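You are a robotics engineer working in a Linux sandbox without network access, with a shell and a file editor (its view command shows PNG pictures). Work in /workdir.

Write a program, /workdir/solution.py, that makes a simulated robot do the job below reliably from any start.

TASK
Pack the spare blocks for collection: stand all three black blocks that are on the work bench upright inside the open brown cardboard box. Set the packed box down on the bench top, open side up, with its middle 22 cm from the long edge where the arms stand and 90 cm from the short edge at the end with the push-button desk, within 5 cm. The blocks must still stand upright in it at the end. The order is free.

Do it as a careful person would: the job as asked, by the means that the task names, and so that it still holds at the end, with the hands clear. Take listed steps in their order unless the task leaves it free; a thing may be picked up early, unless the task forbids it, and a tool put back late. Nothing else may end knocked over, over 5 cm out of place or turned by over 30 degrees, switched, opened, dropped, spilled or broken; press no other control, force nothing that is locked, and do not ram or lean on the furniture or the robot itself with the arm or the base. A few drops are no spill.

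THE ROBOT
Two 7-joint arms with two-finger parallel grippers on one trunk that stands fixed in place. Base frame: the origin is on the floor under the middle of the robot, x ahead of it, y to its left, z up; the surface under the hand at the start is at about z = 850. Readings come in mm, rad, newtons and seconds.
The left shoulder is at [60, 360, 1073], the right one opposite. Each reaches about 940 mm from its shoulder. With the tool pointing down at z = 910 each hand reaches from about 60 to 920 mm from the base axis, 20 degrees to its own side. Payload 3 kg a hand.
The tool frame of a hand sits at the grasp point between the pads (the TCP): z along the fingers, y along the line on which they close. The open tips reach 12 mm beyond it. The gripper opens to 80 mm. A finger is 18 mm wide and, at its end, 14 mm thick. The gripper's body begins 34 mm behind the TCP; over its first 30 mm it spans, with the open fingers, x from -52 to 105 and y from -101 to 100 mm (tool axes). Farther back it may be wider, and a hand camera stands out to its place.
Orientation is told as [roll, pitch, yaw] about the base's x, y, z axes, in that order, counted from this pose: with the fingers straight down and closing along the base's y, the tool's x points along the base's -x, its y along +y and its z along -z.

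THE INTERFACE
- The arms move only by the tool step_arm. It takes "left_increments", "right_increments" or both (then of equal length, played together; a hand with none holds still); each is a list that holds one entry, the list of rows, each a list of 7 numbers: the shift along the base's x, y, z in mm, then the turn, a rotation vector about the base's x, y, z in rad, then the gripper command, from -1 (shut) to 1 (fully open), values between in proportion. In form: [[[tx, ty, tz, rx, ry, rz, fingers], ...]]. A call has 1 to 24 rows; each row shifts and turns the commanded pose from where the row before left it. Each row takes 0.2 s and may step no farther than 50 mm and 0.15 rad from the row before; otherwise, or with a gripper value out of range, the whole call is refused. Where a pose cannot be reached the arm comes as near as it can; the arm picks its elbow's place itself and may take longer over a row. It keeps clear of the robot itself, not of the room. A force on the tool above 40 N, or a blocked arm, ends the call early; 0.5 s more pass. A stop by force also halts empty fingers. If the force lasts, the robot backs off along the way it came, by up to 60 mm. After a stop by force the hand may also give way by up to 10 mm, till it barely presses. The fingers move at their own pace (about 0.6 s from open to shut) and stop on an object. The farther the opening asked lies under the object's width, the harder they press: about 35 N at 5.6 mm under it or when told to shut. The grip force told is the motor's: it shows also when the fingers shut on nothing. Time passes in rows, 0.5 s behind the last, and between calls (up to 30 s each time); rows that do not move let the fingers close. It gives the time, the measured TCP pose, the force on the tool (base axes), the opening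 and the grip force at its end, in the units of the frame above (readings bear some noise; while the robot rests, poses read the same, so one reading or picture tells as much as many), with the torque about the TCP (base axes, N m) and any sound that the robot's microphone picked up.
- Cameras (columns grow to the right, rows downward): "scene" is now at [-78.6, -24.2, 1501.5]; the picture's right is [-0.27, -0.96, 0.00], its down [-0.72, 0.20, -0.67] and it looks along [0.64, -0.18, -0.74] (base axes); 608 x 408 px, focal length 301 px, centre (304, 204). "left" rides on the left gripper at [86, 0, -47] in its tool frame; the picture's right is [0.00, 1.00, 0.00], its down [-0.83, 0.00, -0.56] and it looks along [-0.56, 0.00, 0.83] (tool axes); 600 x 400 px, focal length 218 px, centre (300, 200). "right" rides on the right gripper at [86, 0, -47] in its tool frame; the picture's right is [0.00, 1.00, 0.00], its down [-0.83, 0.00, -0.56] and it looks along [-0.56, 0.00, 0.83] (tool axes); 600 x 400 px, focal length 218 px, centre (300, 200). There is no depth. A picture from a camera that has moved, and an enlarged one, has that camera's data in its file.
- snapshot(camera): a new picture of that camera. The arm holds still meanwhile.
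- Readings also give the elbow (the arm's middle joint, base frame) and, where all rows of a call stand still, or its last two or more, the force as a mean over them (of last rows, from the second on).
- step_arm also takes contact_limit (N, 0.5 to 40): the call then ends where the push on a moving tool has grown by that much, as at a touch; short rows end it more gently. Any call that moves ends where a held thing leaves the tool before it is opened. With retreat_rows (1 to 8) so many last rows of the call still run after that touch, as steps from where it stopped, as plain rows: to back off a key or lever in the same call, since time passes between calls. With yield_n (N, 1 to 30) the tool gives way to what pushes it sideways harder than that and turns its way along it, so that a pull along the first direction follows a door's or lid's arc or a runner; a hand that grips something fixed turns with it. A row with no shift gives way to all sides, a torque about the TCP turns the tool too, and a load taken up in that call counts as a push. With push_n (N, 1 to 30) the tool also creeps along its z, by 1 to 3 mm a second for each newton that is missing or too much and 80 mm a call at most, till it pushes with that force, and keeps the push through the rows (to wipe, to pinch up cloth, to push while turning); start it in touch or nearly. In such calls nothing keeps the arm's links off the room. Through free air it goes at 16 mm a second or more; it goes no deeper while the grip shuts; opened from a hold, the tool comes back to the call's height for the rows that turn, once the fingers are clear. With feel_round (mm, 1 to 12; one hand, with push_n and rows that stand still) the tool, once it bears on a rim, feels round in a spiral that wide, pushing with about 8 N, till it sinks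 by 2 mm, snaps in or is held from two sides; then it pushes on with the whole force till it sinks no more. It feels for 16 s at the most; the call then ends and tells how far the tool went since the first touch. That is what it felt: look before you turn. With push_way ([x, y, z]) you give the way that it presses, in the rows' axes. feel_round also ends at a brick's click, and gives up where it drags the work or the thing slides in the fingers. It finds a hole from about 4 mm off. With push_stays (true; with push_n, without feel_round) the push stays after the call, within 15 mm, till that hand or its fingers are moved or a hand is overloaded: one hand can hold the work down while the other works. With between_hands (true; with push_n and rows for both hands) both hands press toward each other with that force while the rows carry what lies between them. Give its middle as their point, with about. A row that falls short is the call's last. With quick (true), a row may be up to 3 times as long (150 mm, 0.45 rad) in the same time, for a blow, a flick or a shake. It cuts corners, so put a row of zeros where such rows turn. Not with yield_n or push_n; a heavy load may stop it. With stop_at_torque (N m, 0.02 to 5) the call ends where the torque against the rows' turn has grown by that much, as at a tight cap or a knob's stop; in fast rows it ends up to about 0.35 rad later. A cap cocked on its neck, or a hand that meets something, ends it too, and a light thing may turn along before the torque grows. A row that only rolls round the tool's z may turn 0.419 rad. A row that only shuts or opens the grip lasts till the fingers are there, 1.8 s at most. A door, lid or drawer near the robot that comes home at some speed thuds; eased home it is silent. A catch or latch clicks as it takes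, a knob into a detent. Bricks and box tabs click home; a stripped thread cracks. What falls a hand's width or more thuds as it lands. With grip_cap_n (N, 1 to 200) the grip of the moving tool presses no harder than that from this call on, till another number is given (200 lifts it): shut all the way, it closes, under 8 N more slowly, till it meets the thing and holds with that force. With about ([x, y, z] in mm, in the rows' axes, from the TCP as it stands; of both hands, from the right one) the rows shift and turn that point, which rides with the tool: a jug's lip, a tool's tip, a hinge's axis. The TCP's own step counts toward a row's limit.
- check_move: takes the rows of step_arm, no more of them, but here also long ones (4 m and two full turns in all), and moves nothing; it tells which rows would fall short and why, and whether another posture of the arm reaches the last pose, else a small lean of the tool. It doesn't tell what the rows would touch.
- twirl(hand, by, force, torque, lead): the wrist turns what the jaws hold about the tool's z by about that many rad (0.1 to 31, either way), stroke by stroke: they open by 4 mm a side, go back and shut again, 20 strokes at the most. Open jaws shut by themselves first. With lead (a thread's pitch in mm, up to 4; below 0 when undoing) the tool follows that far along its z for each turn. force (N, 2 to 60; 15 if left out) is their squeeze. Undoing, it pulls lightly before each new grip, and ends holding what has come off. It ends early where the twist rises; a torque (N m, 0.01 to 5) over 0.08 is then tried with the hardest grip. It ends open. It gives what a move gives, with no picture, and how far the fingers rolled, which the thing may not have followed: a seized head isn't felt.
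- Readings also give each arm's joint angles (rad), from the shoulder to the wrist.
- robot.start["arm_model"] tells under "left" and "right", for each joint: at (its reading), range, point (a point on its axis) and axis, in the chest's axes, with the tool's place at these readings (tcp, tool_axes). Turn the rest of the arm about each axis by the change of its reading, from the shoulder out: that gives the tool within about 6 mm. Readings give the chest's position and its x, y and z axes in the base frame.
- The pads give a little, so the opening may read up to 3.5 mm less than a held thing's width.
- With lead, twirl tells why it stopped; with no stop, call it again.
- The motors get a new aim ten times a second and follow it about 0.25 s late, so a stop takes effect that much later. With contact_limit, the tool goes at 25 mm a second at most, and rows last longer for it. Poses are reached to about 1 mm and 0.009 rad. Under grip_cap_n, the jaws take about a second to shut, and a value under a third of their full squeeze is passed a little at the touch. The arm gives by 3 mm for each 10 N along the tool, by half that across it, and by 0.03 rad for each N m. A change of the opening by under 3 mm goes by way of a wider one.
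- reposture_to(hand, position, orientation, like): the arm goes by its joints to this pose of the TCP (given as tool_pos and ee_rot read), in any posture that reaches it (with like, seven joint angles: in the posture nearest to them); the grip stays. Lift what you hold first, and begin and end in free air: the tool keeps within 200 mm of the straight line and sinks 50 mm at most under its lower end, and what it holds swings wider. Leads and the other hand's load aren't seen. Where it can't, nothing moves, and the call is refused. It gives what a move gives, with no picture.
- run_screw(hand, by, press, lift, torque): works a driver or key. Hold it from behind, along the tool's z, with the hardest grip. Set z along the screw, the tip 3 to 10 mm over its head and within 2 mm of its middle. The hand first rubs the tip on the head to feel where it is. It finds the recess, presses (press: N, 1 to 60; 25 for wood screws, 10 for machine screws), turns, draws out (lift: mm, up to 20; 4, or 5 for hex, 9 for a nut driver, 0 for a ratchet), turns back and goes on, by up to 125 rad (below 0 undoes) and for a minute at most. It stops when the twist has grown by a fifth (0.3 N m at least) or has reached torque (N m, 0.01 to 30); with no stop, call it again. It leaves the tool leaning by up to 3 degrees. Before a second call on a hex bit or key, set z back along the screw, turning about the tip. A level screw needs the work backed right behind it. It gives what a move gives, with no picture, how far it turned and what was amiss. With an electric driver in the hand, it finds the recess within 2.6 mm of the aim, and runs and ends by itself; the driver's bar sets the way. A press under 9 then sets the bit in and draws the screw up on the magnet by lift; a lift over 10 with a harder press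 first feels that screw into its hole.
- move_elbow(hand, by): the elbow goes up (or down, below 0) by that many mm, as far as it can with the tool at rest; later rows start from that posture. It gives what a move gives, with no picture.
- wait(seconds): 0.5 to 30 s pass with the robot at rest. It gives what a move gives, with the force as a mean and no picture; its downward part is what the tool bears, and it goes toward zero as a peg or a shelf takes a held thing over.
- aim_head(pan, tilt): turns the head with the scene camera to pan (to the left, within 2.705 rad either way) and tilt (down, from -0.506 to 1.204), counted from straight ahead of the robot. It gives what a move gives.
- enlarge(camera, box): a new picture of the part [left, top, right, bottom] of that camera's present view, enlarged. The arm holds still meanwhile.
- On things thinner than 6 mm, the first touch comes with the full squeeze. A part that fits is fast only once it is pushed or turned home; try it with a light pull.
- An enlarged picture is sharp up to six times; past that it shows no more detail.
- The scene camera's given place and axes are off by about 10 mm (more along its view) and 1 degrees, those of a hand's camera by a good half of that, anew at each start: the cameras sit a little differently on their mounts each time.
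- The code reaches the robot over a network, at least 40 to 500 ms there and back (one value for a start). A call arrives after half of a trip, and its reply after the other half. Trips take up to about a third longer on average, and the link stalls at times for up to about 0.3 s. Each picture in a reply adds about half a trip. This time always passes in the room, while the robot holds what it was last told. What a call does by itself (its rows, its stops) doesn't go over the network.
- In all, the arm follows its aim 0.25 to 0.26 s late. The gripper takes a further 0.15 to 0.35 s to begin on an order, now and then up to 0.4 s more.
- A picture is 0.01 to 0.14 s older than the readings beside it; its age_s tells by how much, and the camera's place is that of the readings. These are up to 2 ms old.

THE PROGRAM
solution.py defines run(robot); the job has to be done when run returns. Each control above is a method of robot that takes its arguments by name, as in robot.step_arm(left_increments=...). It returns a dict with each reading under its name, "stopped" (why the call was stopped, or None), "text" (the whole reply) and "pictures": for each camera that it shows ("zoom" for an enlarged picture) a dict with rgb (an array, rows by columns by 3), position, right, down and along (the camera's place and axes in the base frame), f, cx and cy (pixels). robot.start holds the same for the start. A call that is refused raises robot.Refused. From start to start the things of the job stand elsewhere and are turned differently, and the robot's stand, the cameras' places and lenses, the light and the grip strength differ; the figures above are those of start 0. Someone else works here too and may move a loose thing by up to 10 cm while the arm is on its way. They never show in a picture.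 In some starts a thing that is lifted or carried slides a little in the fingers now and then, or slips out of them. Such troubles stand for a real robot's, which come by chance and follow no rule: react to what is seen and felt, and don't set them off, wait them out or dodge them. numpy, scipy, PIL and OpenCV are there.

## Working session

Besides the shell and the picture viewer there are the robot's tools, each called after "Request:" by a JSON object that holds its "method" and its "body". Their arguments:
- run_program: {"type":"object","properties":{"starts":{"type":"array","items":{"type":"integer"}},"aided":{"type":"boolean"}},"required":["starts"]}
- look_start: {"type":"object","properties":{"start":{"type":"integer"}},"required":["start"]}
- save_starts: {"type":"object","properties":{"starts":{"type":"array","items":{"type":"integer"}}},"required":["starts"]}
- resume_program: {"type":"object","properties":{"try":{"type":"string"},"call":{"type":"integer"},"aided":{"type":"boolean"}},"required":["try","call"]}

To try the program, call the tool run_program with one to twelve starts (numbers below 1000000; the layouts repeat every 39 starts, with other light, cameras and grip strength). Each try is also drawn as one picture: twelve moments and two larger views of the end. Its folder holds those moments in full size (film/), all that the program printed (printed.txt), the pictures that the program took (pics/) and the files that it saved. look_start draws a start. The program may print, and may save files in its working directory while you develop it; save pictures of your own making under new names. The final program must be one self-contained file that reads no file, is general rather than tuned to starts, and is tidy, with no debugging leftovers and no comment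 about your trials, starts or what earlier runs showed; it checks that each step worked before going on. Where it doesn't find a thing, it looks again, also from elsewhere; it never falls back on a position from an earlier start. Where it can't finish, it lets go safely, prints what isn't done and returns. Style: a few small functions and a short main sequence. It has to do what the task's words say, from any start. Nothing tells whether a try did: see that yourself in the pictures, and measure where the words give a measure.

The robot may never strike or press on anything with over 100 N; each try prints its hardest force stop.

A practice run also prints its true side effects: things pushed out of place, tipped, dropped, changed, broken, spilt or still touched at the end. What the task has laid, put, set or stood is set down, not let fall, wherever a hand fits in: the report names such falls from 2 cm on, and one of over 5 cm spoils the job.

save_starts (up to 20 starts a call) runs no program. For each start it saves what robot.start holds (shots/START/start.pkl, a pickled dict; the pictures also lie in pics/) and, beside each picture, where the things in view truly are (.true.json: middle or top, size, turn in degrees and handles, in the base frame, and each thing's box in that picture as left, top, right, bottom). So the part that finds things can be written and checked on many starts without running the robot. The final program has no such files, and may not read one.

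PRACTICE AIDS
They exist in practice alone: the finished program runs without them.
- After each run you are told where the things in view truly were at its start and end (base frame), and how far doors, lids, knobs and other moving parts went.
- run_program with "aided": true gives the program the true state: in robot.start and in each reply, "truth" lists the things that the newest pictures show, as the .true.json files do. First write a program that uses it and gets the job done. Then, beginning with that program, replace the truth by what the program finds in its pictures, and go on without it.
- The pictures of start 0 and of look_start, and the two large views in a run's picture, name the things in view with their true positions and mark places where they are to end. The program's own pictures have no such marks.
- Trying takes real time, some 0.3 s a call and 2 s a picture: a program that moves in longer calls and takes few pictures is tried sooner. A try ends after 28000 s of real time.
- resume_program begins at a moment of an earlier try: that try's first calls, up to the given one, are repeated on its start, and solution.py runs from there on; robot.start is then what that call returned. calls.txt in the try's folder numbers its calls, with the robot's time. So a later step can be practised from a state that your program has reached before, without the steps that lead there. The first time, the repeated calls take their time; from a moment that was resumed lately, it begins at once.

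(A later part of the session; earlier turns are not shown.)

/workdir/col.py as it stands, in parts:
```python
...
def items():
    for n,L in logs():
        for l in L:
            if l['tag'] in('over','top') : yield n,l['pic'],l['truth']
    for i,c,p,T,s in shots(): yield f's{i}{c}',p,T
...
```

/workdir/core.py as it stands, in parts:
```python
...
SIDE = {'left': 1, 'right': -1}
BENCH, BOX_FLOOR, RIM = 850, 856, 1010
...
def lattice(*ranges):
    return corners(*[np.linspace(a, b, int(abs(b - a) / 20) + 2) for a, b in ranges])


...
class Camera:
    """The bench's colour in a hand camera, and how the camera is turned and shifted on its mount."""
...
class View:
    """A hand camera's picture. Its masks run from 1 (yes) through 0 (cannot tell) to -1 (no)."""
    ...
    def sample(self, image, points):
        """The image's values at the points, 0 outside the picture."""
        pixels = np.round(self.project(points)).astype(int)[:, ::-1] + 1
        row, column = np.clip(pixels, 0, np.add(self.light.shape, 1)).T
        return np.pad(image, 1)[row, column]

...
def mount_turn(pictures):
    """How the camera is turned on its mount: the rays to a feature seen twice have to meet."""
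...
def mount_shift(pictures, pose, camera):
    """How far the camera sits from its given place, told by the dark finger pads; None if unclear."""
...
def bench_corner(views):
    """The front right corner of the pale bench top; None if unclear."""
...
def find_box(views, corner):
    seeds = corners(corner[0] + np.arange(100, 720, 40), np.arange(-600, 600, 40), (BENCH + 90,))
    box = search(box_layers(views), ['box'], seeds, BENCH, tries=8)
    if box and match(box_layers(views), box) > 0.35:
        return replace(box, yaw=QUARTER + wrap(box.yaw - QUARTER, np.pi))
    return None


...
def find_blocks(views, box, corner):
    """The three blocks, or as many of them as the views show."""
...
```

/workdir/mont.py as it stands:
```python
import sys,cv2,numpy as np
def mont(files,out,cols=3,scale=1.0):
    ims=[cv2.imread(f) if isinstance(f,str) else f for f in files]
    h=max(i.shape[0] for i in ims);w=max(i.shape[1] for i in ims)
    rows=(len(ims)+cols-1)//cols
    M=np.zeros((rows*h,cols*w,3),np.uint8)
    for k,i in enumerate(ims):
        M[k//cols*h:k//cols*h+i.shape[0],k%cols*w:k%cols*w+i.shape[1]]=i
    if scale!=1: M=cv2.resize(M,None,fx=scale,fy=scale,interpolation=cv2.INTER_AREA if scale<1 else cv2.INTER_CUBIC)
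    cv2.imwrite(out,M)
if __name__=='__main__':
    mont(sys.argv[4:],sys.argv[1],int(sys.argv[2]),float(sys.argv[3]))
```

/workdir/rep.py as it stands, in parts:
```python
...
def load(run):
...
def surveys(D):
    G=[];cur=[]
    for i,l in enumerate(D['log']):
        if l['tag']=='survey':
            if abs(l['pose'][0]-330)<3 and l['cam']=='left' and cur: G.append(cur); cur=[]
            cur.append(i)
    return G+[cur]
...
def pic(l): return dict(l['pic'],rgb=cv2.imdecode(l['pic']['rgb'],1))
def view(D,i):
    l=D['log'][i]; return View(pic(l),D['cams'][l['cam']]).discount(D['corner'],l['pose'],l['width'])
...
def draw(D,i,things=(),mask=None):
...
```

View /workdir/runs/025_start9/film.png

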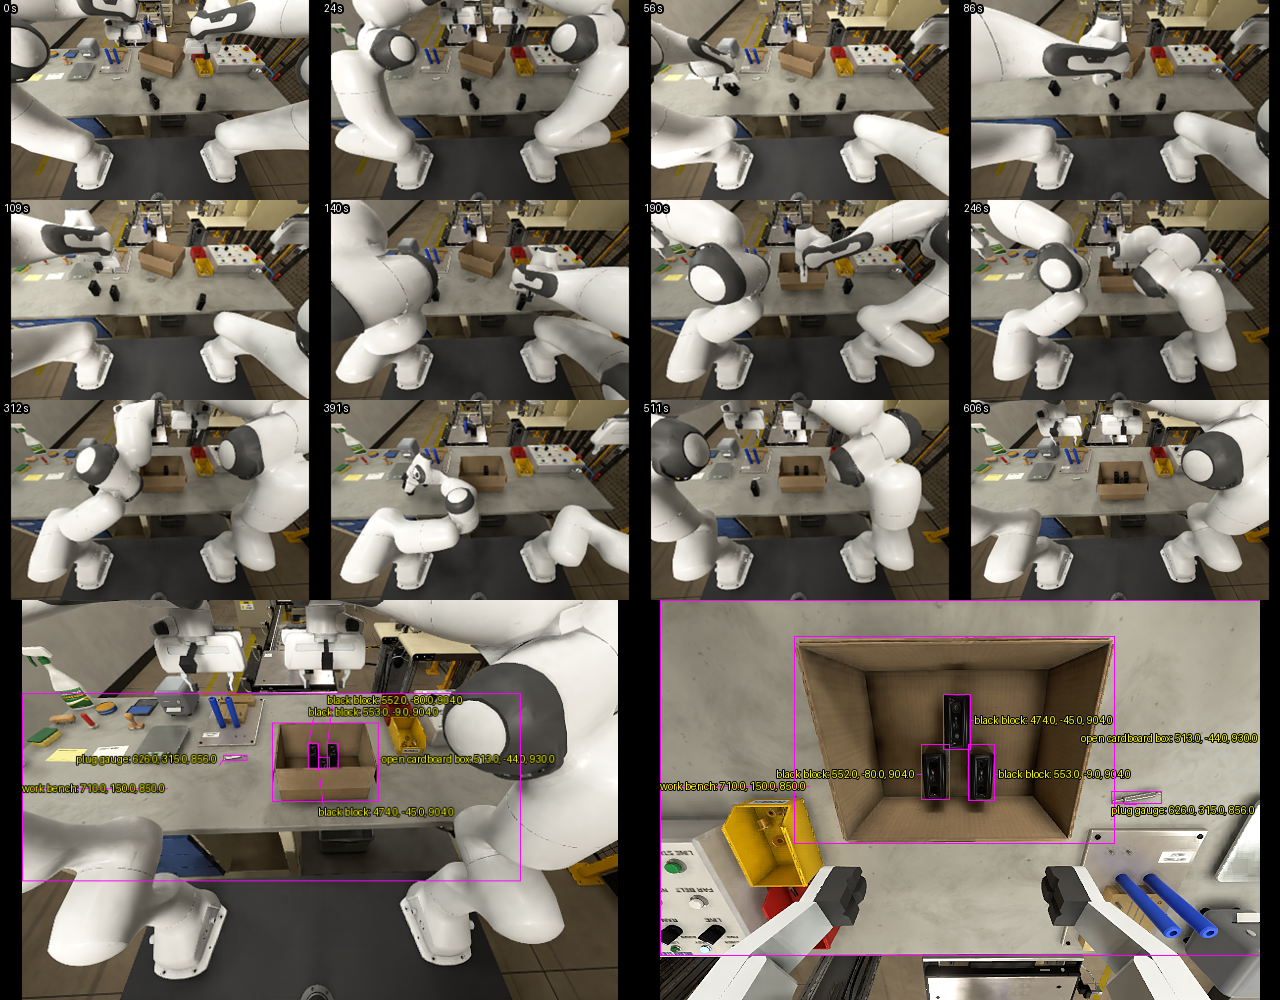

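Request:
{"method": "run_program", "body": {"starts": [13]}}

```text
start 13: the program ran to its end; ended at 1781 s after 894 calls; force stops 1, the hardest at 40 N; side effects: none; picture: runs/026_start13/film.png
truly, at the start (base frame, mm): black block middle [464.0, -14.0, 898.0], turned 48.0 degrees; black block middle [376.0, -248.0, 898.0], turned -133.0 degrees; black block middle [385.0, -384.0, 898.0], turned 21.0 degrees; open cardboard box middle [783.0, -121.0, 930.0], turned 175.0 degrees; work bench top [710.0, 100.0, 850.0], turned -90.0 degrees; plug gauge middle [626.0, 251.0, 856.0], turned -78.0 degrees; pivot bush middle [652.0, -442.0, 863.0], turned -90.0 degrees; pivot bush middle [648.0, -472.0, 863.0], turned -70.0 degrees; pivot bush middle [678.0, -458.0, 863.0], turned -50.0 degrees; pivot bush middle [677.0, -503.0, 864.0], turned -76.0 degrees; pivot bush middle [722.0, -435.0, 864.0], turned -131.0 degrees; parts bin middle [710.0, -470.0, 885.0], turned -90.0 degrees; pivot bush middle [724.0, -490.0, 864.0], turned 34.0 degrees; line start button middle [725.0, -625.0, 943.0], slid to -0.0 (shut 0.0, open 4.0)
truly, at the end (base frame, mm): black block middle [476.0, -94.0, 904.0], turned 0.0 degrees; black block middle [556.0, -58.0, 904.0], turned 0.0 degrees; black block middle [559.0, -133.0, 904.0], turned 0.0 degrees; open cardboard box middle [514.0, -95.0, 930.0], turned 90.0 degrees; work bench top [710.0, 100.0, 850.0], turned -90.0 degrees; plug gauge middle [626.0, 251.0, 856.0], turned -78.0 degrees
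truly, parts that move: line start button slides from 0 (shut) to 4 (open) mm: -0 at the start, -0 to -0 on the way, -0 at the end; parts scale tare button slides from 0 (shut) to 2 (open) mm: -0 at the start, -0 to -0 on the way, -0 at the end; stop button slides from 0 (shut) to 4 (open) mm: -0 at the start, -0 to -0 on the way, -0 at the end; emergency stop button slides from 0 (shut) to 7 (open) mm: 0 at the start, 0 to 0 on the way, 0 at the end; reset button slides from 0 (shut) to 4 (open) mm: -0 at the start, -0 to -0 on the way, -0 at the end; far belt button slides from 0 (shut) to 4 (open) mm: -0 at the start, -0 to -0 on the way, -0 at the end; top bench drawer slides from 0 (shut) to 420 (open) mm: 0 at the start, 0 to 0 on the way, 0 at the end; middle bench drawer slides from 0 (shut) to 420 (open) mm: 0 at the start, 0 to 0 on the way, 0 at the end
Looking again: the load slipped.
Looking again: the place for the block was not free.
Looking again: the load slipped.
Looking again: the place for the block was not free.
Looking again: the block has been moved.
Looking again: the block has been moved.
Done.
```

```bash
cd /workdir && ls runs/026_start13 runs/026_start13/pics | head -20; ls runs/026_start13/pics | wc -l; head -c 1500 runs/026_start13/calls.txt; echo; grep -n -i -E "stop|left the" runs/026_start13/calls.txt | cut -c1-260 | head -70
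```

```text
runs/026_start13:
calls.txt
film
film.png
pics
printed.txt
solution.py

runs/026_start13/pics:
000_left.json
000_left.png
000_right.json
000_right.png
000_scene.json
000_scene.png
002_left.json
002_left.png
003_right.json
003_right.png
006_left.json
568
1 3.7 s step_arm
2 4.0 s snapshot
3 4.4 s snapshot
4 6.5 s step_arm
5 6.7 s snapshot
6 7.2 s snapshot
7 9.1 s step_arm
8 9.3 s snapshot
9 9.7 s snapshot
10 11.6 s step_arm
11 11.9 s snapshot
12 12.3 s snapshot
13 22.4 s step_arm
14 22.6 s snapshot
15 23.1 s snapshot
16 26.6 s step_arm
17 26.9 s snapshot
18 27.3 s snapshot
19 29.5 s step_arm
20 29.8 s snapshot
21 36.3 s check_move
22 37.0 s check_move
23 37.5 s check_move
24 42.2 s step_arm
25 43.6 s step_arm
26 43.9 s snapshot
27 47.9 s step_arm
28 48.2 s snapshot
29 49.7 s step_arm
30 52.9 s step_arm
31 54.7 s step_arm
32 57.2 s step_arm
33 59.1 s step_arm
34 60.5 s step_arm
35 62.3 s step_arm
36 64.1 s step_arm
37 65.6 s step_arm
38 71.2 s step_arm
39 72.4 s step_arm
40 72.7 s snapshot
41 73.1 s snapshot
42 77.1 s step_arm
43 77.4 s snapshot
44 77.8 s snapshot
45 79.9 s step_arm
46 80.2 s snapshot
47 86.4 s check_move
48 86.9 s check_move
49 90.5 s step_arm
50 91.8 s step_arm
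51 92.1 s snapshot
52 96.1 s step_arm
53 96.4 s snapshot
54 98.0 s step_arm
55 101.1 s step_arm
56 103.0 s step_arm
57 105.6 s step_arm
58 107.5 s step_arm
59 109.2 s step_arm
60 110.9 s step_arm
61 112.7 s step_arm
62 114.1 s step_arm
63 117.2 s step_arm
64 117.5 s snapshot
65 118.0 s snapshot
66 122.9 s step_arm
67 123.2 s snapshot
68 123.6 s snapshot
69 125.8 s step_arm
70 126.1 s snapshot
71 131.5 s check_move
72 135.1 s step_arm
73 136.5 s step_arm
74 136.8 s snapshot
75 140.8 s step_arm
76 141.1 s snapshot
77 142.6 s step_arm
78 145.8 s step_arm
```

View /workdir/runs/026_start13/film.png

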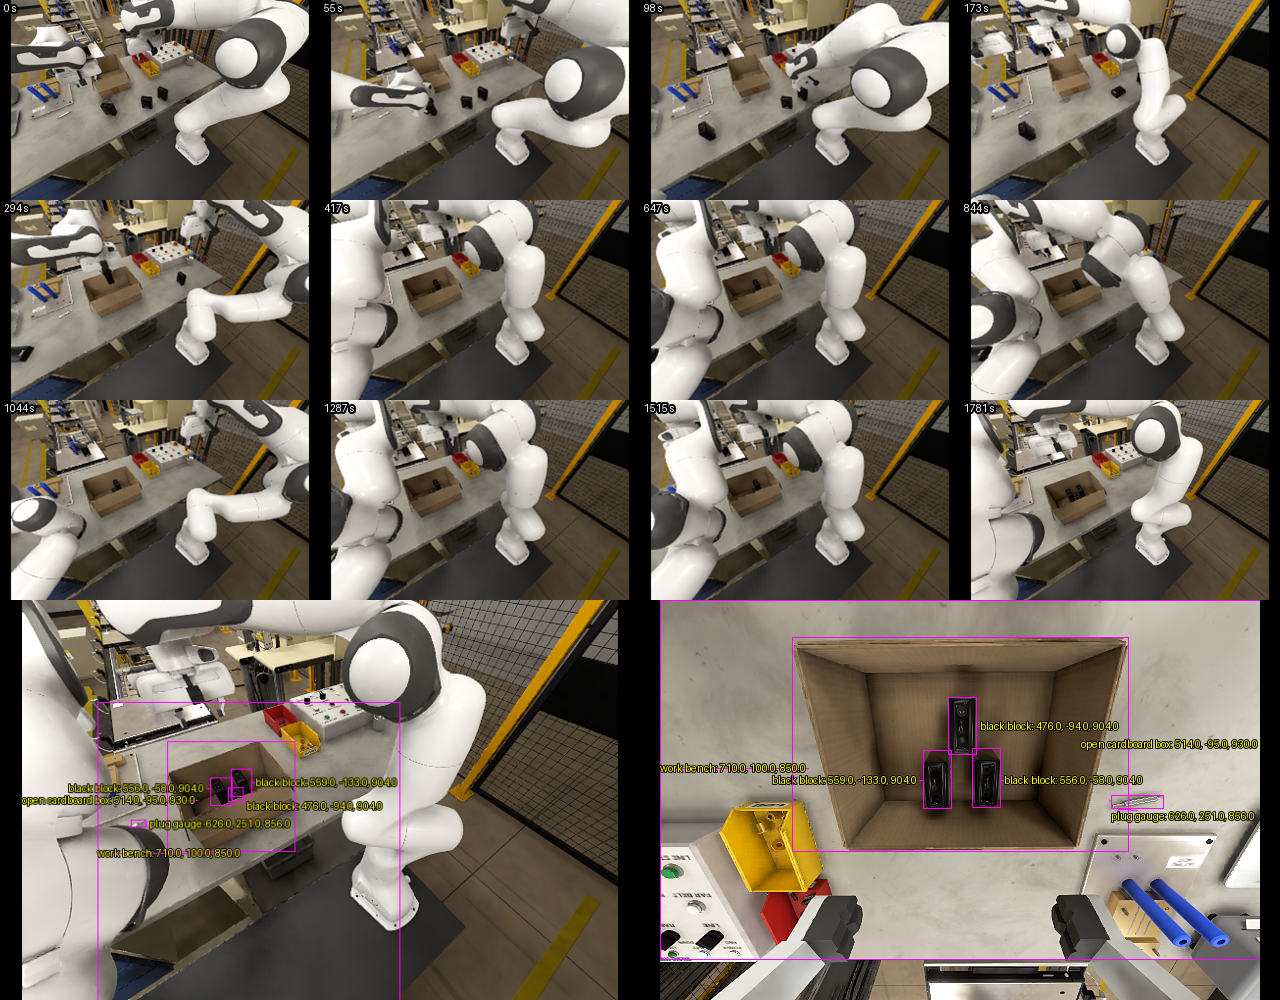

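```bash
cd /workdir && uptime; nproc; cat runs/026_start13/pics/020_right.json 2>/dev/null | head -30; ls runs/026_start13/pics | sed -n 8,30p; cat rep.py; python - <<'EOF'
import re
L=[l.split() for l in open('runs/026_start13/calls.txt')]
s=''
prev=0
for l in L:
    t=float(l[1]); c={'step_arm':'m','snapshot':'P','check_move':'c'}.get(l[3],'?')
    if t-prev>9: s+=f'\n{l[0]} {t:.0f} (+{t-prev:.0f}) '
    s+=c; prev=t
print(s)
EOF
```

```text
 23:28:34 up  6:43,  0 users,  load average: 0.02, 0.09, 0.08
2
002_left.png
003_right.json
003_right.png
006_left.json
006_left.png
007_right.json
007_right.png
009_left.json
009_left.png
010_right.json
010_right.png
013_left.json
013_left.png
014_right.json
014_right.png
017_left.json
017_left.png
018_right.json
018_right.png
020_left.json
020_left.png
021_right.json
021_right.png
import pickle, cv2, numpy as np, time, glob
import core
from core import *
from mont import mont
np.set_printoptions(suppress=True, precision=1, linewidth=200)
Thing.__repr__ = lambda s: f'<{s.kind} {s.x:.0f} {s.y:.0f} {np.degrees(s.yaw):.0f}{" in" if s.boxed else ""}>'
def load(run):
    f=glob.glob(f'runs/{run}/**/log.pkl',recursive=True)[0]
    D=pickle.load(open(f,'rb'))
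    if 'cameras' in D: D['cams']={h:Camera(**c) for h,c in D['cameras'].items()}
    else:
        M=pickle.load(open('rot.pkl','rb')); D['cams']={}
        for h in SIDE:
            L=[l for l in D['log'] if l['cam']==h and l['tag']=='cal']
            c=Camera(D['white'][h],np.radians(M[run,h][:3])); c.shift=mount_shift([pic(l) for l in L],L[-1]['pose'],c); D['cams'][h]=c
    return D
def surveys(D):
    G=[];cur=[]
    for i,l in enumerate(D['log']):
        if l['tag']=='survey':
            if abs(l['pose'][0]-330)<3 and l['cam']=='left' and cur: G.append(cur); cur=[]
            cur.append(i)
    return G+[cur]
def as_thing(t):
    h = t['foot_top_z'][1] - t['foot_top_z'][0]
    kind = 'upright' if t['tilt'] < 4 else 'flat' if abs(t['tilt'] - 90) < 4 and h < 42 else 'on edge' if abs(t['tilt'] - 90) < 4 and abs(h - 72) < 4 else None
    if kind is None or t['foot_top_z'][0]>860: return None
    return Thing(kind,*t['centre'][:2],np.radians(t['yaw']+(90 if kind=='flat' else 0)),856 if t['foot_top_z'][0]>853 else 850)
def pic(l): return dict(l['pic'],rgb=cv2.imdecode(l['pic']['rgb'],1))
def view(D,i):
    l=D['log'][i]; return View(pic(l),D['cams'][l['cam']]).discount(D['corner'],l['pose'],l['width'])
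def truth(D,idx):
    T={}
    for i in idx:
        for t in D['log'][i]['truth']:
            if t['name']=='black block' and not any(k != 'box' and np.linalg.norm(np.subtract(k, t['centre'])) < 10 for k in T): T[tuple(t['centre'])]=t
            if t['name']=='open cardboard box': T.setdefault('box',t)
            if t['name']=='ship carton': T['box']=dict(t,centre=t['top'])
    box=T.pop('box',None)
    if box: box=Thing('box',*box['centre'][:2],np.radians(box['yaw']))
    return box,list(T.values())
def draw(D,i,things=(),mask=None):
    v=view(D,i); im=pic(D['log'][i])['rgb'][:,:,::-1].copy()
    if mask is not None:
        m=getattr(v,mask) if isinstance(mask,str) else mask
        im=np.dstack([((np.clip(m,-1,1)+1)*127).astype(np.uint8)]*3).copy()
    for t in things:
        h=cv2.convexHull(np.round(16*v.project(t.outline())).astype(np.int32))
        cv2.polylines(im,[h],True,(0,0,255) if t.kind!='box' else (0,200,0),1,cv2.LINE_AA,4)
    cv2.putText(im,f"{i} {D['log'][i]['cam']} {D['log'][i]['tag']}",(5,15),0,0.5,(255,0,0),1)
    return im
mPPmPPmPPmPP
13 22 (+10) mPPmPPmPcccmmPmPmmmmmmmmmmmPPmPPmPccmmPmPmmmmmmmmmmPPmPPmPcmmPmPmmmmmmmmmPPmPPmPcmmPmPmmmmmmmmmmmmPPmPPmP
118 230 (+10) mmPmmmmmmmmmmPPmPPmPccmmmPmPmmmmPmmmmmmmmPPmPPmPcmmPmPmmmmPmmmmmmmPPmPPmPcmmPmPmmmmmmmmmmPPmPPmPcmmPmPmmmmmmmmmmPPmPPmPcmmPmPmmmmmmmmmmPPmPPmPcmmPmPmmmmmmmmmmPPmPPmPcmmPmPmmmmmmmmmmPPmPPmPcmmPmPmmmmmmmmmmPPmPPmPcmmPmPmmmmmmmmmmPPmPPmPcmmPmPmmmmmmmmmmPPmPPmPcmmPmPmmmmmmmmmmmmPPmPPmPcmmPmPmmmmmmmmmmPPmPPmPcmmPmPmmmmmmmmmmPPmPPmPcmmPmPmmmmmmmmmmPPmPPmPcmmPmPmmmmmmmmmmPPmPPmPcmmPmPmmmmmmmmmPPmPPmPcmmPmPmmmmmmmmmmPPmPPmPcmmPmPmmmmmmmmmmPPmPPmPcmmPmPmmmmmmmmmmPPmPPmPcmmPmPmmmmmmmmmmPPmPPmPcmmPmPmmmmmmmmmmPPmPPmPcmmPmPmmmmmmmmmmPPmPPmPcmmPmPmmmmmmmmmmmmPPmPPmPcmmPmPmmmmmmmmmmPPmPPmPcmmPmPmmmmmmmmmmPPmPPmPcmmPmPmmmmmmmmmmPPmPPmPcmmPmPmmmmmmmmmmPPmPPmPcmmPmPmmmmmmmmmmmPPmPPmPcmmPmmmmmPPmPPmPcmmPmmmmmPPmPPmP
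825 1635 (+10) mPP
828 1647 (+11) mPP
831 1658 (+11) cmmmmmmmmmmPPmPPmPcmmPmPmmmmPmmmmmmmPPmPPmPmPPmmmmmmmmmmmPPmPPmP
```

```bash
cd /workdir && cat mont.py; python - <<'EOF'
import glob,json,cv2,numpy as np
fs=sorted(glob.glob('runs/026_start13/pics/*.json'))
print(open(fs[10]).read())
sel=[]
for f in fs:
    J=json.load(open(f))
    p=J.get('position')
    sel.append((f,p))
# third picture of look_into: camera near box y
out=[]
for f,p in sel:
    if p and p[2]>1200 and abs(p[1]+97)<30 and p[0]>450: out.append(f)
print(len(out))
ims=[]
for f in out:
    im=cv2.imread(f[:-4]+'png')[50:290,160:440]
    im=(255*(im/255.)**0.6).astype(np.uint8)
    cv2.putText(im,f.split('/')[-1][:-5],(5,15),0,0.5,(0,0,255),1); ims.append(im)
while len(ims)%6: ims.append(ims[0]*0)
cv2.imwrite('v/a.png',np.vstack([np.hstack(ims[i:i+6]) for i in range(0,len(ims),6)]))
EOF
```

```text
import sys,cv2,numpy as np
def mont(files,out,cols=3,scale=1.0):
    ims=[cv2.imread(f) if isinstance(f,str) else f for f in files]
    h=max(i.shape[0] for i in ims);w=max(i.shape[1] for i in ims)
    rows=(len(ims)+cols-1)//cols
    M=np.zeros((rows*h,cols*w,3),np.uint8)
    for k,i in enumerate(ims):
        M[k//cols*h:k//cols*h+i.shape[0],k%cols*w:k%cols*w+i.shape[1]]=i
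    if scale!=1: M=cv2.resize(M,None,fx=scale,fy=scale,interpolation=cv2.INTER_AREA if scale<1 else cv2.INTER_CUBIC)
    cv2.imwrite(out,M)
if __name__=='__main__':
    mont(sys.argv[4:],sys.argv[1],int(sys.argv[2]),float(sys.argv[3]))
{"position": [333.1, -780.9, 1298.0], "right": [-0.0013, 1.0, -0.0069], "down": [0.9566, 0.0033, 0.2913], "along": [0.2914, -0.0062, -0.9566], "f": 218.2, "cx": 300.0, "cy": 200.0, "age_s": 0.029}
39
```

View /workdir/v/a.png

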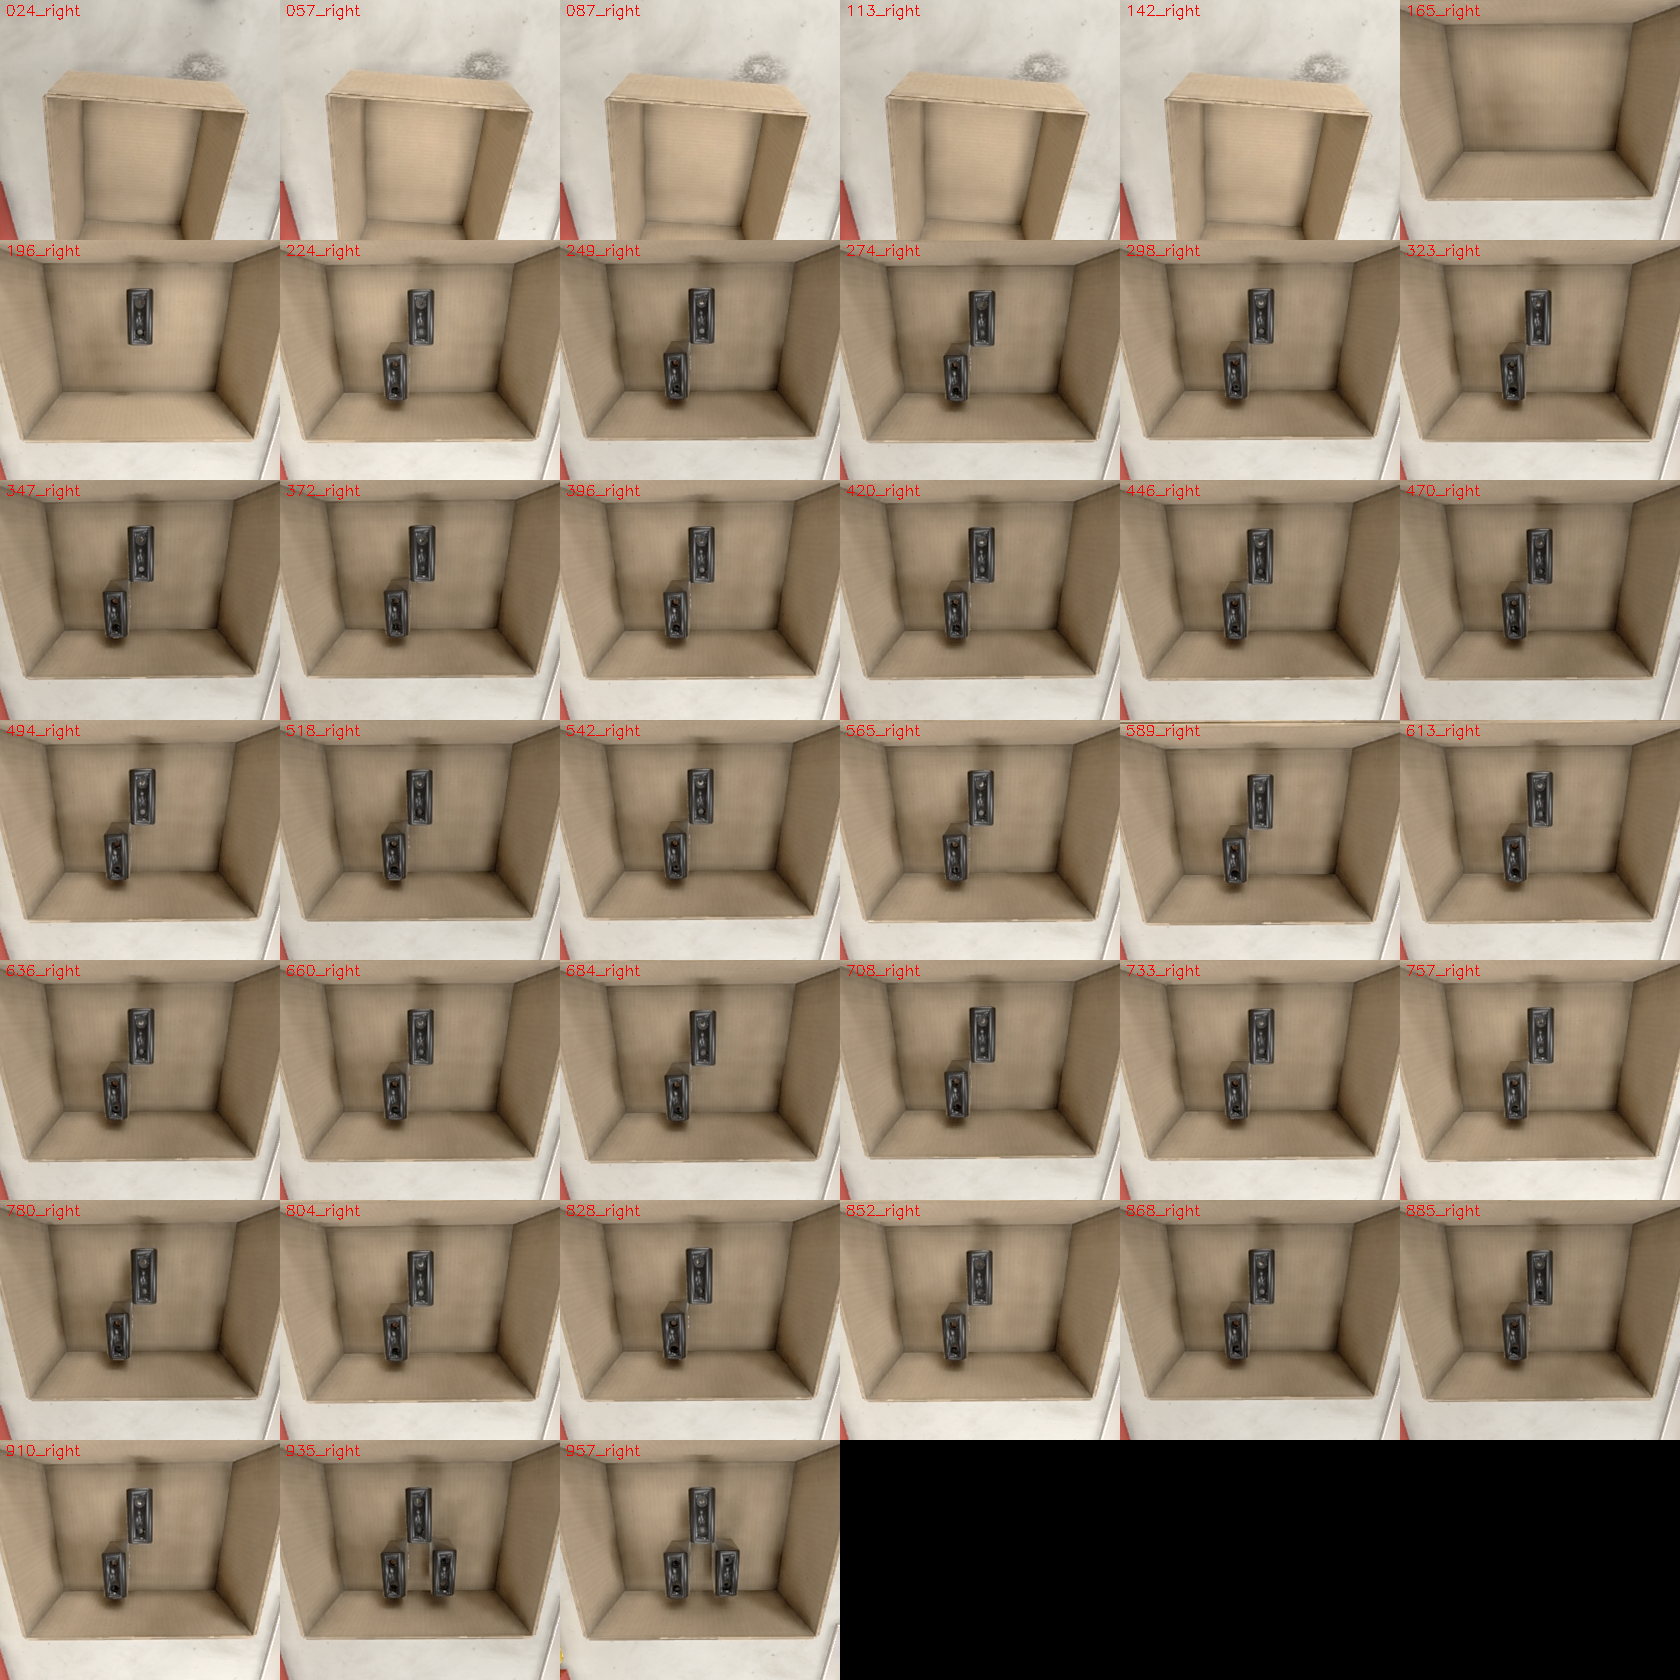

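```bash
cd /workdir && cat > bare.py <<'EOF'
# load a run made without the harness into the same form as log.pkl
import json,glob
from rep import *
def load_bare(run):
    log=[]
    for f in sorted(glob.glob(f'runs/{run}/pics/*.json'),key=lambda f:int(f.split('/')[-1].split('_')[0])):
        n,cam=f.split('/')[-1][:-5].split('_')[:2]
        if int(n)==0: continue
        J={k:np.array(v) if isinstance(v,list) else v for k,v in json.load(open(f)).items()}
        rgb=cv2.imread(f[:-4]+'png')[:,:,::-1]
        A=np.c_[J['right'],J['down'],J['along']]; B=np.c_[[0,1,0],[-0.8309,0,-0.5565],[-0.5565,0,0.8309]]
        R=A@B.T; p=J['position']-R@[86,0,-47]
        pose=np.r_[p,Rotation.from_matrix(R*[-1,1,-1]).as_euler('xyz')]
        log.append(dict(n=int(n),cam=cam,pic=dict(J,rgb=cv2.imencode('.png',rgb)[1]),pose=pose,width=80,truth=[],tag='cal' if len(log)<8 else 'survey' if pose[2]>1180 else 'take'))
    D=dict(log=log,cams={})
    strip = lattice((380, 520), (-800, 800), (BENCH, BENCH))
    for h in SIDE:
        L=[l for l in log if l['cam']==h and l['tag']=='cal']; taken=[pic(l) for l in L]
        views=[View(p,Camera()) for p in taken]
        colours = np.hstack([[v.sample(v.colour[..., i], strip) for i in range(3)] for v in views])
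        c=Camera(np.median(colours[:, colours.any(axis=0)], axis=1), mount_turn(taken)); c.shift=mount_shift(taken,L[-1]['pose'],c); D['cams'][h]=c
    D['corner']=bench_corner([View(p,D['cams']['right']) for p in taken[2:]])
    return D
if __name__=='__main__':
    import sys
    D=load_bare(sys.argv[1]); print(D['cams'],D['corner']); G=surveys(D)
    for k in map(int,sys.argv[2:]):
        g=G[k]; V=[view(D,i) for i in g]; box=find_box(V[2:5],D['corner'])
        print(k,g,box,find_blocks(V,box,D['corner']),[(l['cam'],l['pose']) for l in D['log'][g[-1]+1:g[-1]+3]],flush=True)
EOF
OMP_NUM_THREADS=1 python bare.py 026_start13 4 5 6 7 8 9 10 11 12 13 14 15 33 34 35 36
```

```text
{'left': Camera(white=array([170.2, 158.5, 143.4], dtype=float32), turn=array([ 0.,  0., -0.]), shift=array([-0.7,  2.1, -4.7])), 'right': Camera(white=array([185.6, 178. , 163.4], dtype=float32), turn=array([-0., -0.,  0.]), shift=array([ 1.6, -2.9,  7.4]))} [ 294. -998.]
4 [36, 37, 38, 39, 40] <box 786 -124 175> [<upright 443 231 -1>, <upright 443 -610 -13>, <flat 471 476 59>] [('right', array([ 775.9, -242.3, 1083.8,   -0. ,   -0. ,    3.1])), ('left', array([ 330.6,  240.1, 1251.9,    0. ,   -0. ,   -0. ]))]
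5 [42, 43, 44, 45, 46] <box 584 -98 90> [<upright 443 -613 173>, <upright 446 232 2>, <flat 472 476 61>] [('left', array([ 443.8,  232.1, 1049.6,   -0. ,   -0. ,   -3.1])), ('left', array([443.2, 231. , 976.6,  -0. ,  -0. ,   3.1]))]
6 [50, 51, 52, 53, 54] <box 584 -98 90> [<upright 444 -613 173>, <flat 472 476 61>, <upright 549 -96 181 in>] [('right', array([ 440.4, -610.5, 1054.8,   -0. ,   -0. ,   -0.1])), ('right', array([ 438.9, -611.2,  982.6,   -0. ,   -0. ,   -0. ]))]
7 [58, 59, 60, 61, 62] <box 584 -98 90> [<upright 549 -95 181 in>, <flat 473 475 61>, <upright 635 -134 -1 in>] [('left', array([ 471.8,  474.1, 1050.3,   -0. ,   -0. ,    1.1])), ('left', array([469.1, 476. , 919.3,   0. ,  -0. ,   1. ]))]
8 [65, 66, 67, 68, 69, 72, 73, 74, 75, 76, 79, 80, 81, 82, 83] <box 584 -98 90> [<upright 634 -134 179 in>, <upright 549 -96 -0 in>, <flat 474 549 62>] [('left', array([ 473.7,  550.8, 1050.1,   -0. ,   -0. ,    1. ])), ('left', array([470.2, 547.3, 919. ,  -0. ,  -0. ,   1. ]))]
9 [86, 87, 88, 89, 90, 93, 94, 95, 96, 97] <box 584 -98 90> [<upright 549 -96 1 in>, <upright 635 -134 -0 in>, <flat 471 581 62>] [('left', array([ 475.6,  584. , 1051. ,   -0. ,   -0. ,    1. ])), ('left', array([474.9, 581.9, 919.1,  -0. ,  -0. ,   1.1]))]
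10 [100, 101, 102, 103, 104, 107, 108, 109, 110, 111] <box 584 -98 90> [<upright 549 -96 -0 in>, <upright 633 -134 -1 in>, <on edge 483 559 56>] [('left', array([ 477.5,  583.5, 1053.6,   -0. ,   -0. ,    1. ])), ('left', array([473.9, 582.2, 919.2,  -0. ,  -0. ,   1. ]))]
11 [114, 115, 116, 117, 118] <box 584 -98 90> [<upright 549 -96 181 in>, <flat 444 547 61>, <upright 634 -134 179 in>] [('left', array([ 445.1,  546.2, 1053. ,    0. ,   -0. ,    1. ])), ('left', array([445.8, 543.1, 920.2,   0. ,  -0. ,   1.1]))]
12 [121, 122, 123, 124, 125] <box 584 -98 90> [<flat 444 553 62>, <upright 549 -96 1 in>, <upright 634 -134 181 in>] [('left', array([ 452.4,  571. , 1049.7,    0. ,   -0. ,   -2.1])), ('left', array([448.9, 564.6, 915.7,   0. ,  -0. ,  -2.1]))]
13 [128, 129, 130, 131, 132] <box 584 -98 90> [<upright 549 -96 179 in>, <upright 634 -134 1 in>, <flat 475 480 62>] [('left', array([ 475.6,  479.9, 1050.2,   -0. ,   -0. ,    1.1])), ('left', array([472.6, 476.8, 919.1,  -0. ,  -0. ,   1.1]))]
14 [135, 136, 137, 138, 139] <box 584 -98 90> [<upright 549 -96 181 in>, <flat 474 550 60>, <upright 635 -134 180 in>] [('left', array([ 473.8,  552.7, 1049.6,   -0. ,   -0. ,    1.1])), ('left', array([470.2, 549.4, 917.4,  -0. ,  -0. ,   1. ]))]
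15 [142, 143, 144, 145, 146] <box 584 -98 90> [<upright 549 -96 181 in>, <upright 633 -134 1 in>, <flat 472 480 63>] [('left', array([ 473.8,  477.8, 1050.6,    0. ,   -0. ,    1.1])), ('left', array([471.9, 478.9, 917.2,   0. ,  -0. ,   1. ]))]
33 [269, 270, 271, 272, 273] <box 584 -98 90> [<upright 550 -95 181 in>, <upright 631 -61 4 in>, <upright 633 -132 -1 in>] [('left', array([ 586.7,   60.1, 1081. ,    0. ,   -0. ,    0. ])), ('right', array([ 582.5, -256.5, 1081.6,    0. ,   -0. ,   -0. ]))]
34 [276, 277, 278, 279, 280] <box 514 -97 90> [<upright 481 -94 1 in>, <upright 560 -61 9 in>, <upright 564 -132 -1 in>] []Traceback (most recent call last):
  File "/workdir/bare.py", line 28, in <module>
    g=G[k]; V=[view(D,i) for i in g]; box=find_box(V[2:5],D['corner'])
      ~^^^
IndexError: list index out of range
```

```bash
cd /workdir && cat > /tmp/a.py <<'EOF'
from bare import *
D=load_bare('026_start13'); pickle.dump(D,open('/tmp/D13.pkl','wb'))
for i,l in enumerate(D['log']):
    if l['tag']=='take' and i>55: print(i,l['n'],l['cam'],l['pose'].round(1),end=' | ' if i%2 else '\n') 
mont([draw(D,i) for i in (72,77,78,84,85,100,105,106,107)],'v/a.png',3)
EOF
PYTHONPATH=. OMP_NUM_THREADS=1 python /tmp/a.py | cut -c1-200
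```

```text
Traceback (most recent call last):
  File "/tmp/a.py", line 1, in <module>
    from bare import *
  File "/workdir/bare.py", line 3, in <module>
    from rep import *
  File "/workdir/rep.py", line 1, in <module>
    import pickle, cv2, numpy as np, time, glob
ModuleNotFoundError: No module named 'cv2'
```

View /workdir/v/a.png

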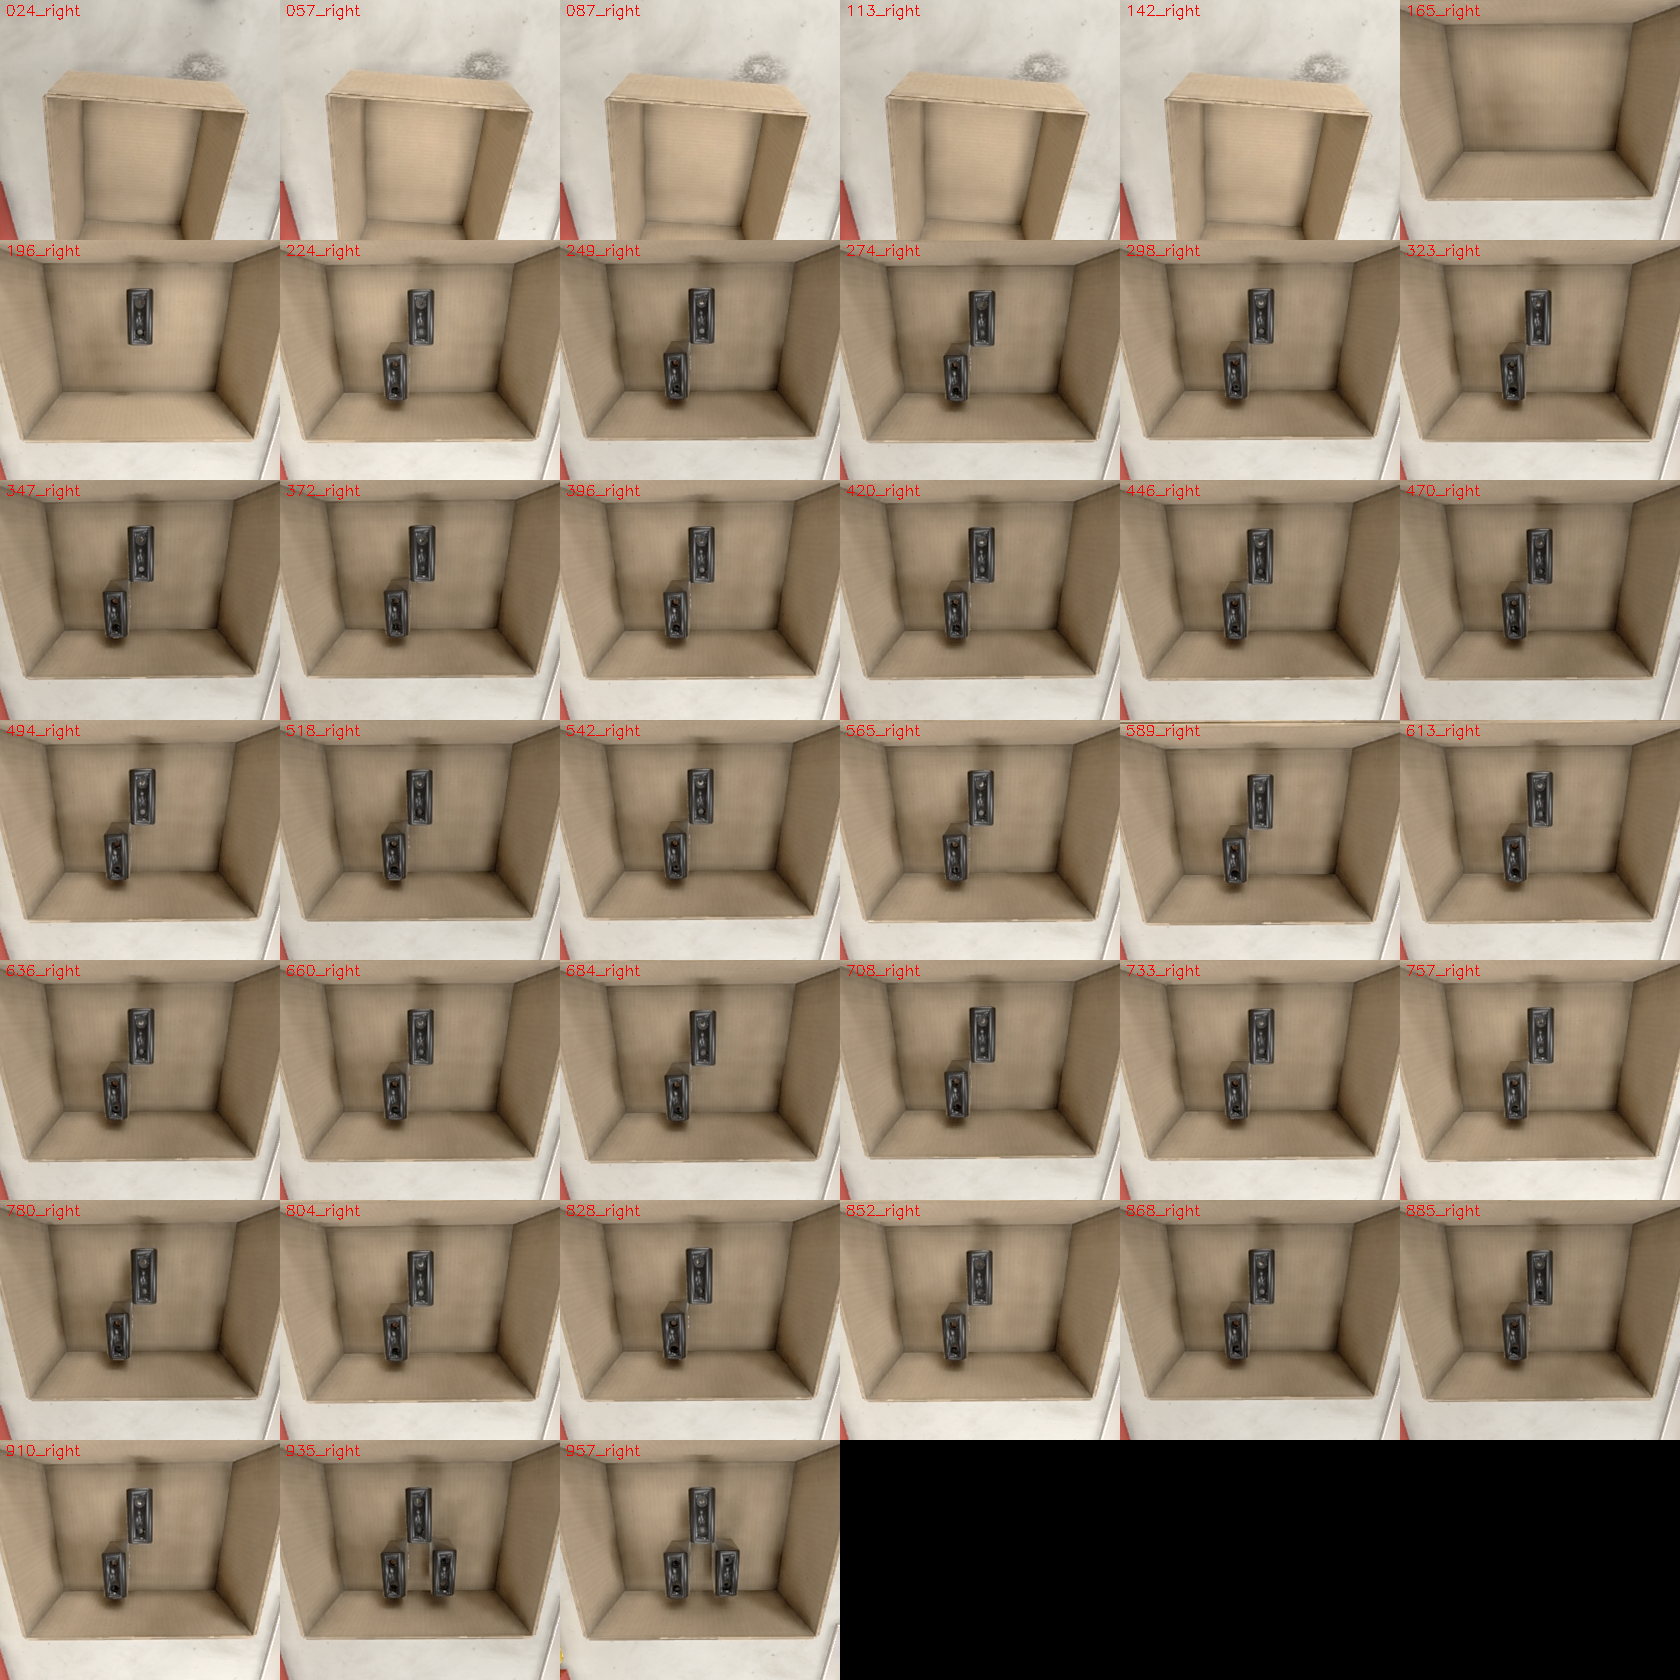

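```bash
cd /workdir && cp /tmp/a.py a_.py && OMP_NUM_THREADS=1 python a_.py | cut -c1-200
```

```text
56 203 right [ 438.9 -611.2  982.6   -0.    -0.    -0. ]
57 208 right [ 626.7 -133.  1118.5   -0.    -0.    -0. ] | 63 228 left [ 471.8  474.1 1050.3   -0.    -0.     1.1] | 64 231 left [469.1 476.  919.3   0.   -0.    1. ]
70 253 left [ 471.9  547.8 1054.6   -0.    -0.     1. ]
71 256 left [474.8 547.1 923.   -0.   -0.    1.1] | 77 278 left [ 474.4  475.4 1050.9    0.    -0.     1.1] | 78 280 left [470.9 476.8 921.2   0.   -0.    1.1]
84 303 left [ 473.7  550.8 1050.1   -0.    -0.     1. ]
85 305 left [470.2 547.3 919.   -0.   -0.    1. ] | 91 327 left [ 443.3  513.9 1051.4   -0.    -0.     1.1] | 92 329 left [442.8 511.8 922.3  -0.   -0.    1.1]
98 352 left [ 475.6  584.  1051.    -0.    -0.     1. ]
99 354 left [474.9 581.9 919.1  -0.   -0.    1.1] | 105 376 left [ 489.5  531.8 1049.2   -0.    -0.     1.1] | 106 378 left [487.  530.6 914.2  -0.   -0.    1.1]
112 400 left [ 477.5  583.5 1053.6   -0.    -0.     1. ]
113 402 left [473.9 582.2 919.2  -0.   -0.    1. ] | 119 424 left [ 445.1  546.2 1053.     0.    -0.     1. ] | 120 427 left [445.8 543.1 920.2   0.   -0.    1.1]
126 451 left [ 452.4  571.  1049.7    0.    -0.    -2.1]
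127 453 left [448.9 564.6 915.7   0.   -0.   -2.1] | 133 475 left [ 475.6  479.9 1050.2   -0.    -0.     1.1] | 134 477 left [472.6 476.8 919.1  -0.   -0.    1.1]
140 499 left [ 473.8  552.7 1049.6   -0.    -0.     1.1]
141 501 left [470.2 549.4 917.4  -0.   -0.    1. ] | 147 523 left [ 473.8  477.8 1050.6    0.    -0.     1.1] | 148 525 left [471.9 478.9 917.2   0.   -0.    1. ]
154 546 left [ 476.3  556.4 1052.8   -0.    -0.     1. ]
155 549 left [474.4 556.3 917.9   0.   -0.    1.1] | 161 569 left [ 457.2  514.7 1052.     0.    -0.     1.1] | 162 571 left [453.  511.8 921.2   0.   -0.    1.1]
168 593 left [ 473.1  584.8 1050.7    0.    -0.     1. ]
169 595 left [473.8 584.6 918.   -0.   -0.    1.1] | 175 617 left [ 477.8  511.8 1053.    -0.    -0.     1.1] | 176 619 left [476.6 513.6 919.2  -0.   -0.    1. ]
182 641 left [ 471.   582.6 1053.    -0.    -0.     1.1]
183 643 left [473.5 584.1 919.2  -0.   -0.    1. ] | 189 664 left [ 474.5  515.1 1048.1    0.    -0.     1. ] | 190 666 left [472.7 513.  916.4   0.   -0.    1. ]
196 688 left [ 477.4  582.2 1049.5   -0.    -0.     1. ]
197 690 left [477.5 581.5 918.8  -0.   -0.    1.1] | 203 712 left [ 475.9  511.3 1052.8    0.    -0.     1.1] | 204 714 left [474.3 512.  919.9   0.   -0.    1.1]
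210 737 left [ 472.   506.5 1052.8   -0.    -0.     1.1]
211 740 left [470.8 503.7 920.5  -0.   -0.    1. ] | 217 761 left [ 443.6  545.  1049.2   -0.    -0.     1.1] | 218 763 left [444.2 546.3 918.1  -0.   -0.    1.1]
224 785 left [ 474.1  478.  1048.7   -0.    -0.     1.1]
225 787 left [472.4 478.  917.1   0.   -0.    1.1] | 231 808 left [ 462.8  536.1 1051.     0.    -0.     1.1] | 232 810 left [459.4 532.2 920.5   0.   -0.    1.1]
238 832 left [ 453.8  602.8 1047.2    0.     0.8    1.1]
239 834 left [453.  599.  916.6   0.    0.8   1.1] | 245 856 left [ 443.6  586.5 1052.     0.     0.8   -2.1] | 251 873 left [ 445.3  586.8 1050.    -0.     0.8   -2.1] | 266 914 left [ 492.9  584.4 1
267 916 left [492.7 582.1 978.4  -0.   -0.   -0.5] | 268 921 left [ 629.   -57.8 1116.8   -0.    -0.     0. ]
274 937 left [ 586.7   60.1 1081.     0.    -0.     0. ]
275 938 right [ 582.5 -256.5 1081.6    0.    -0.    -0. ] | 
```

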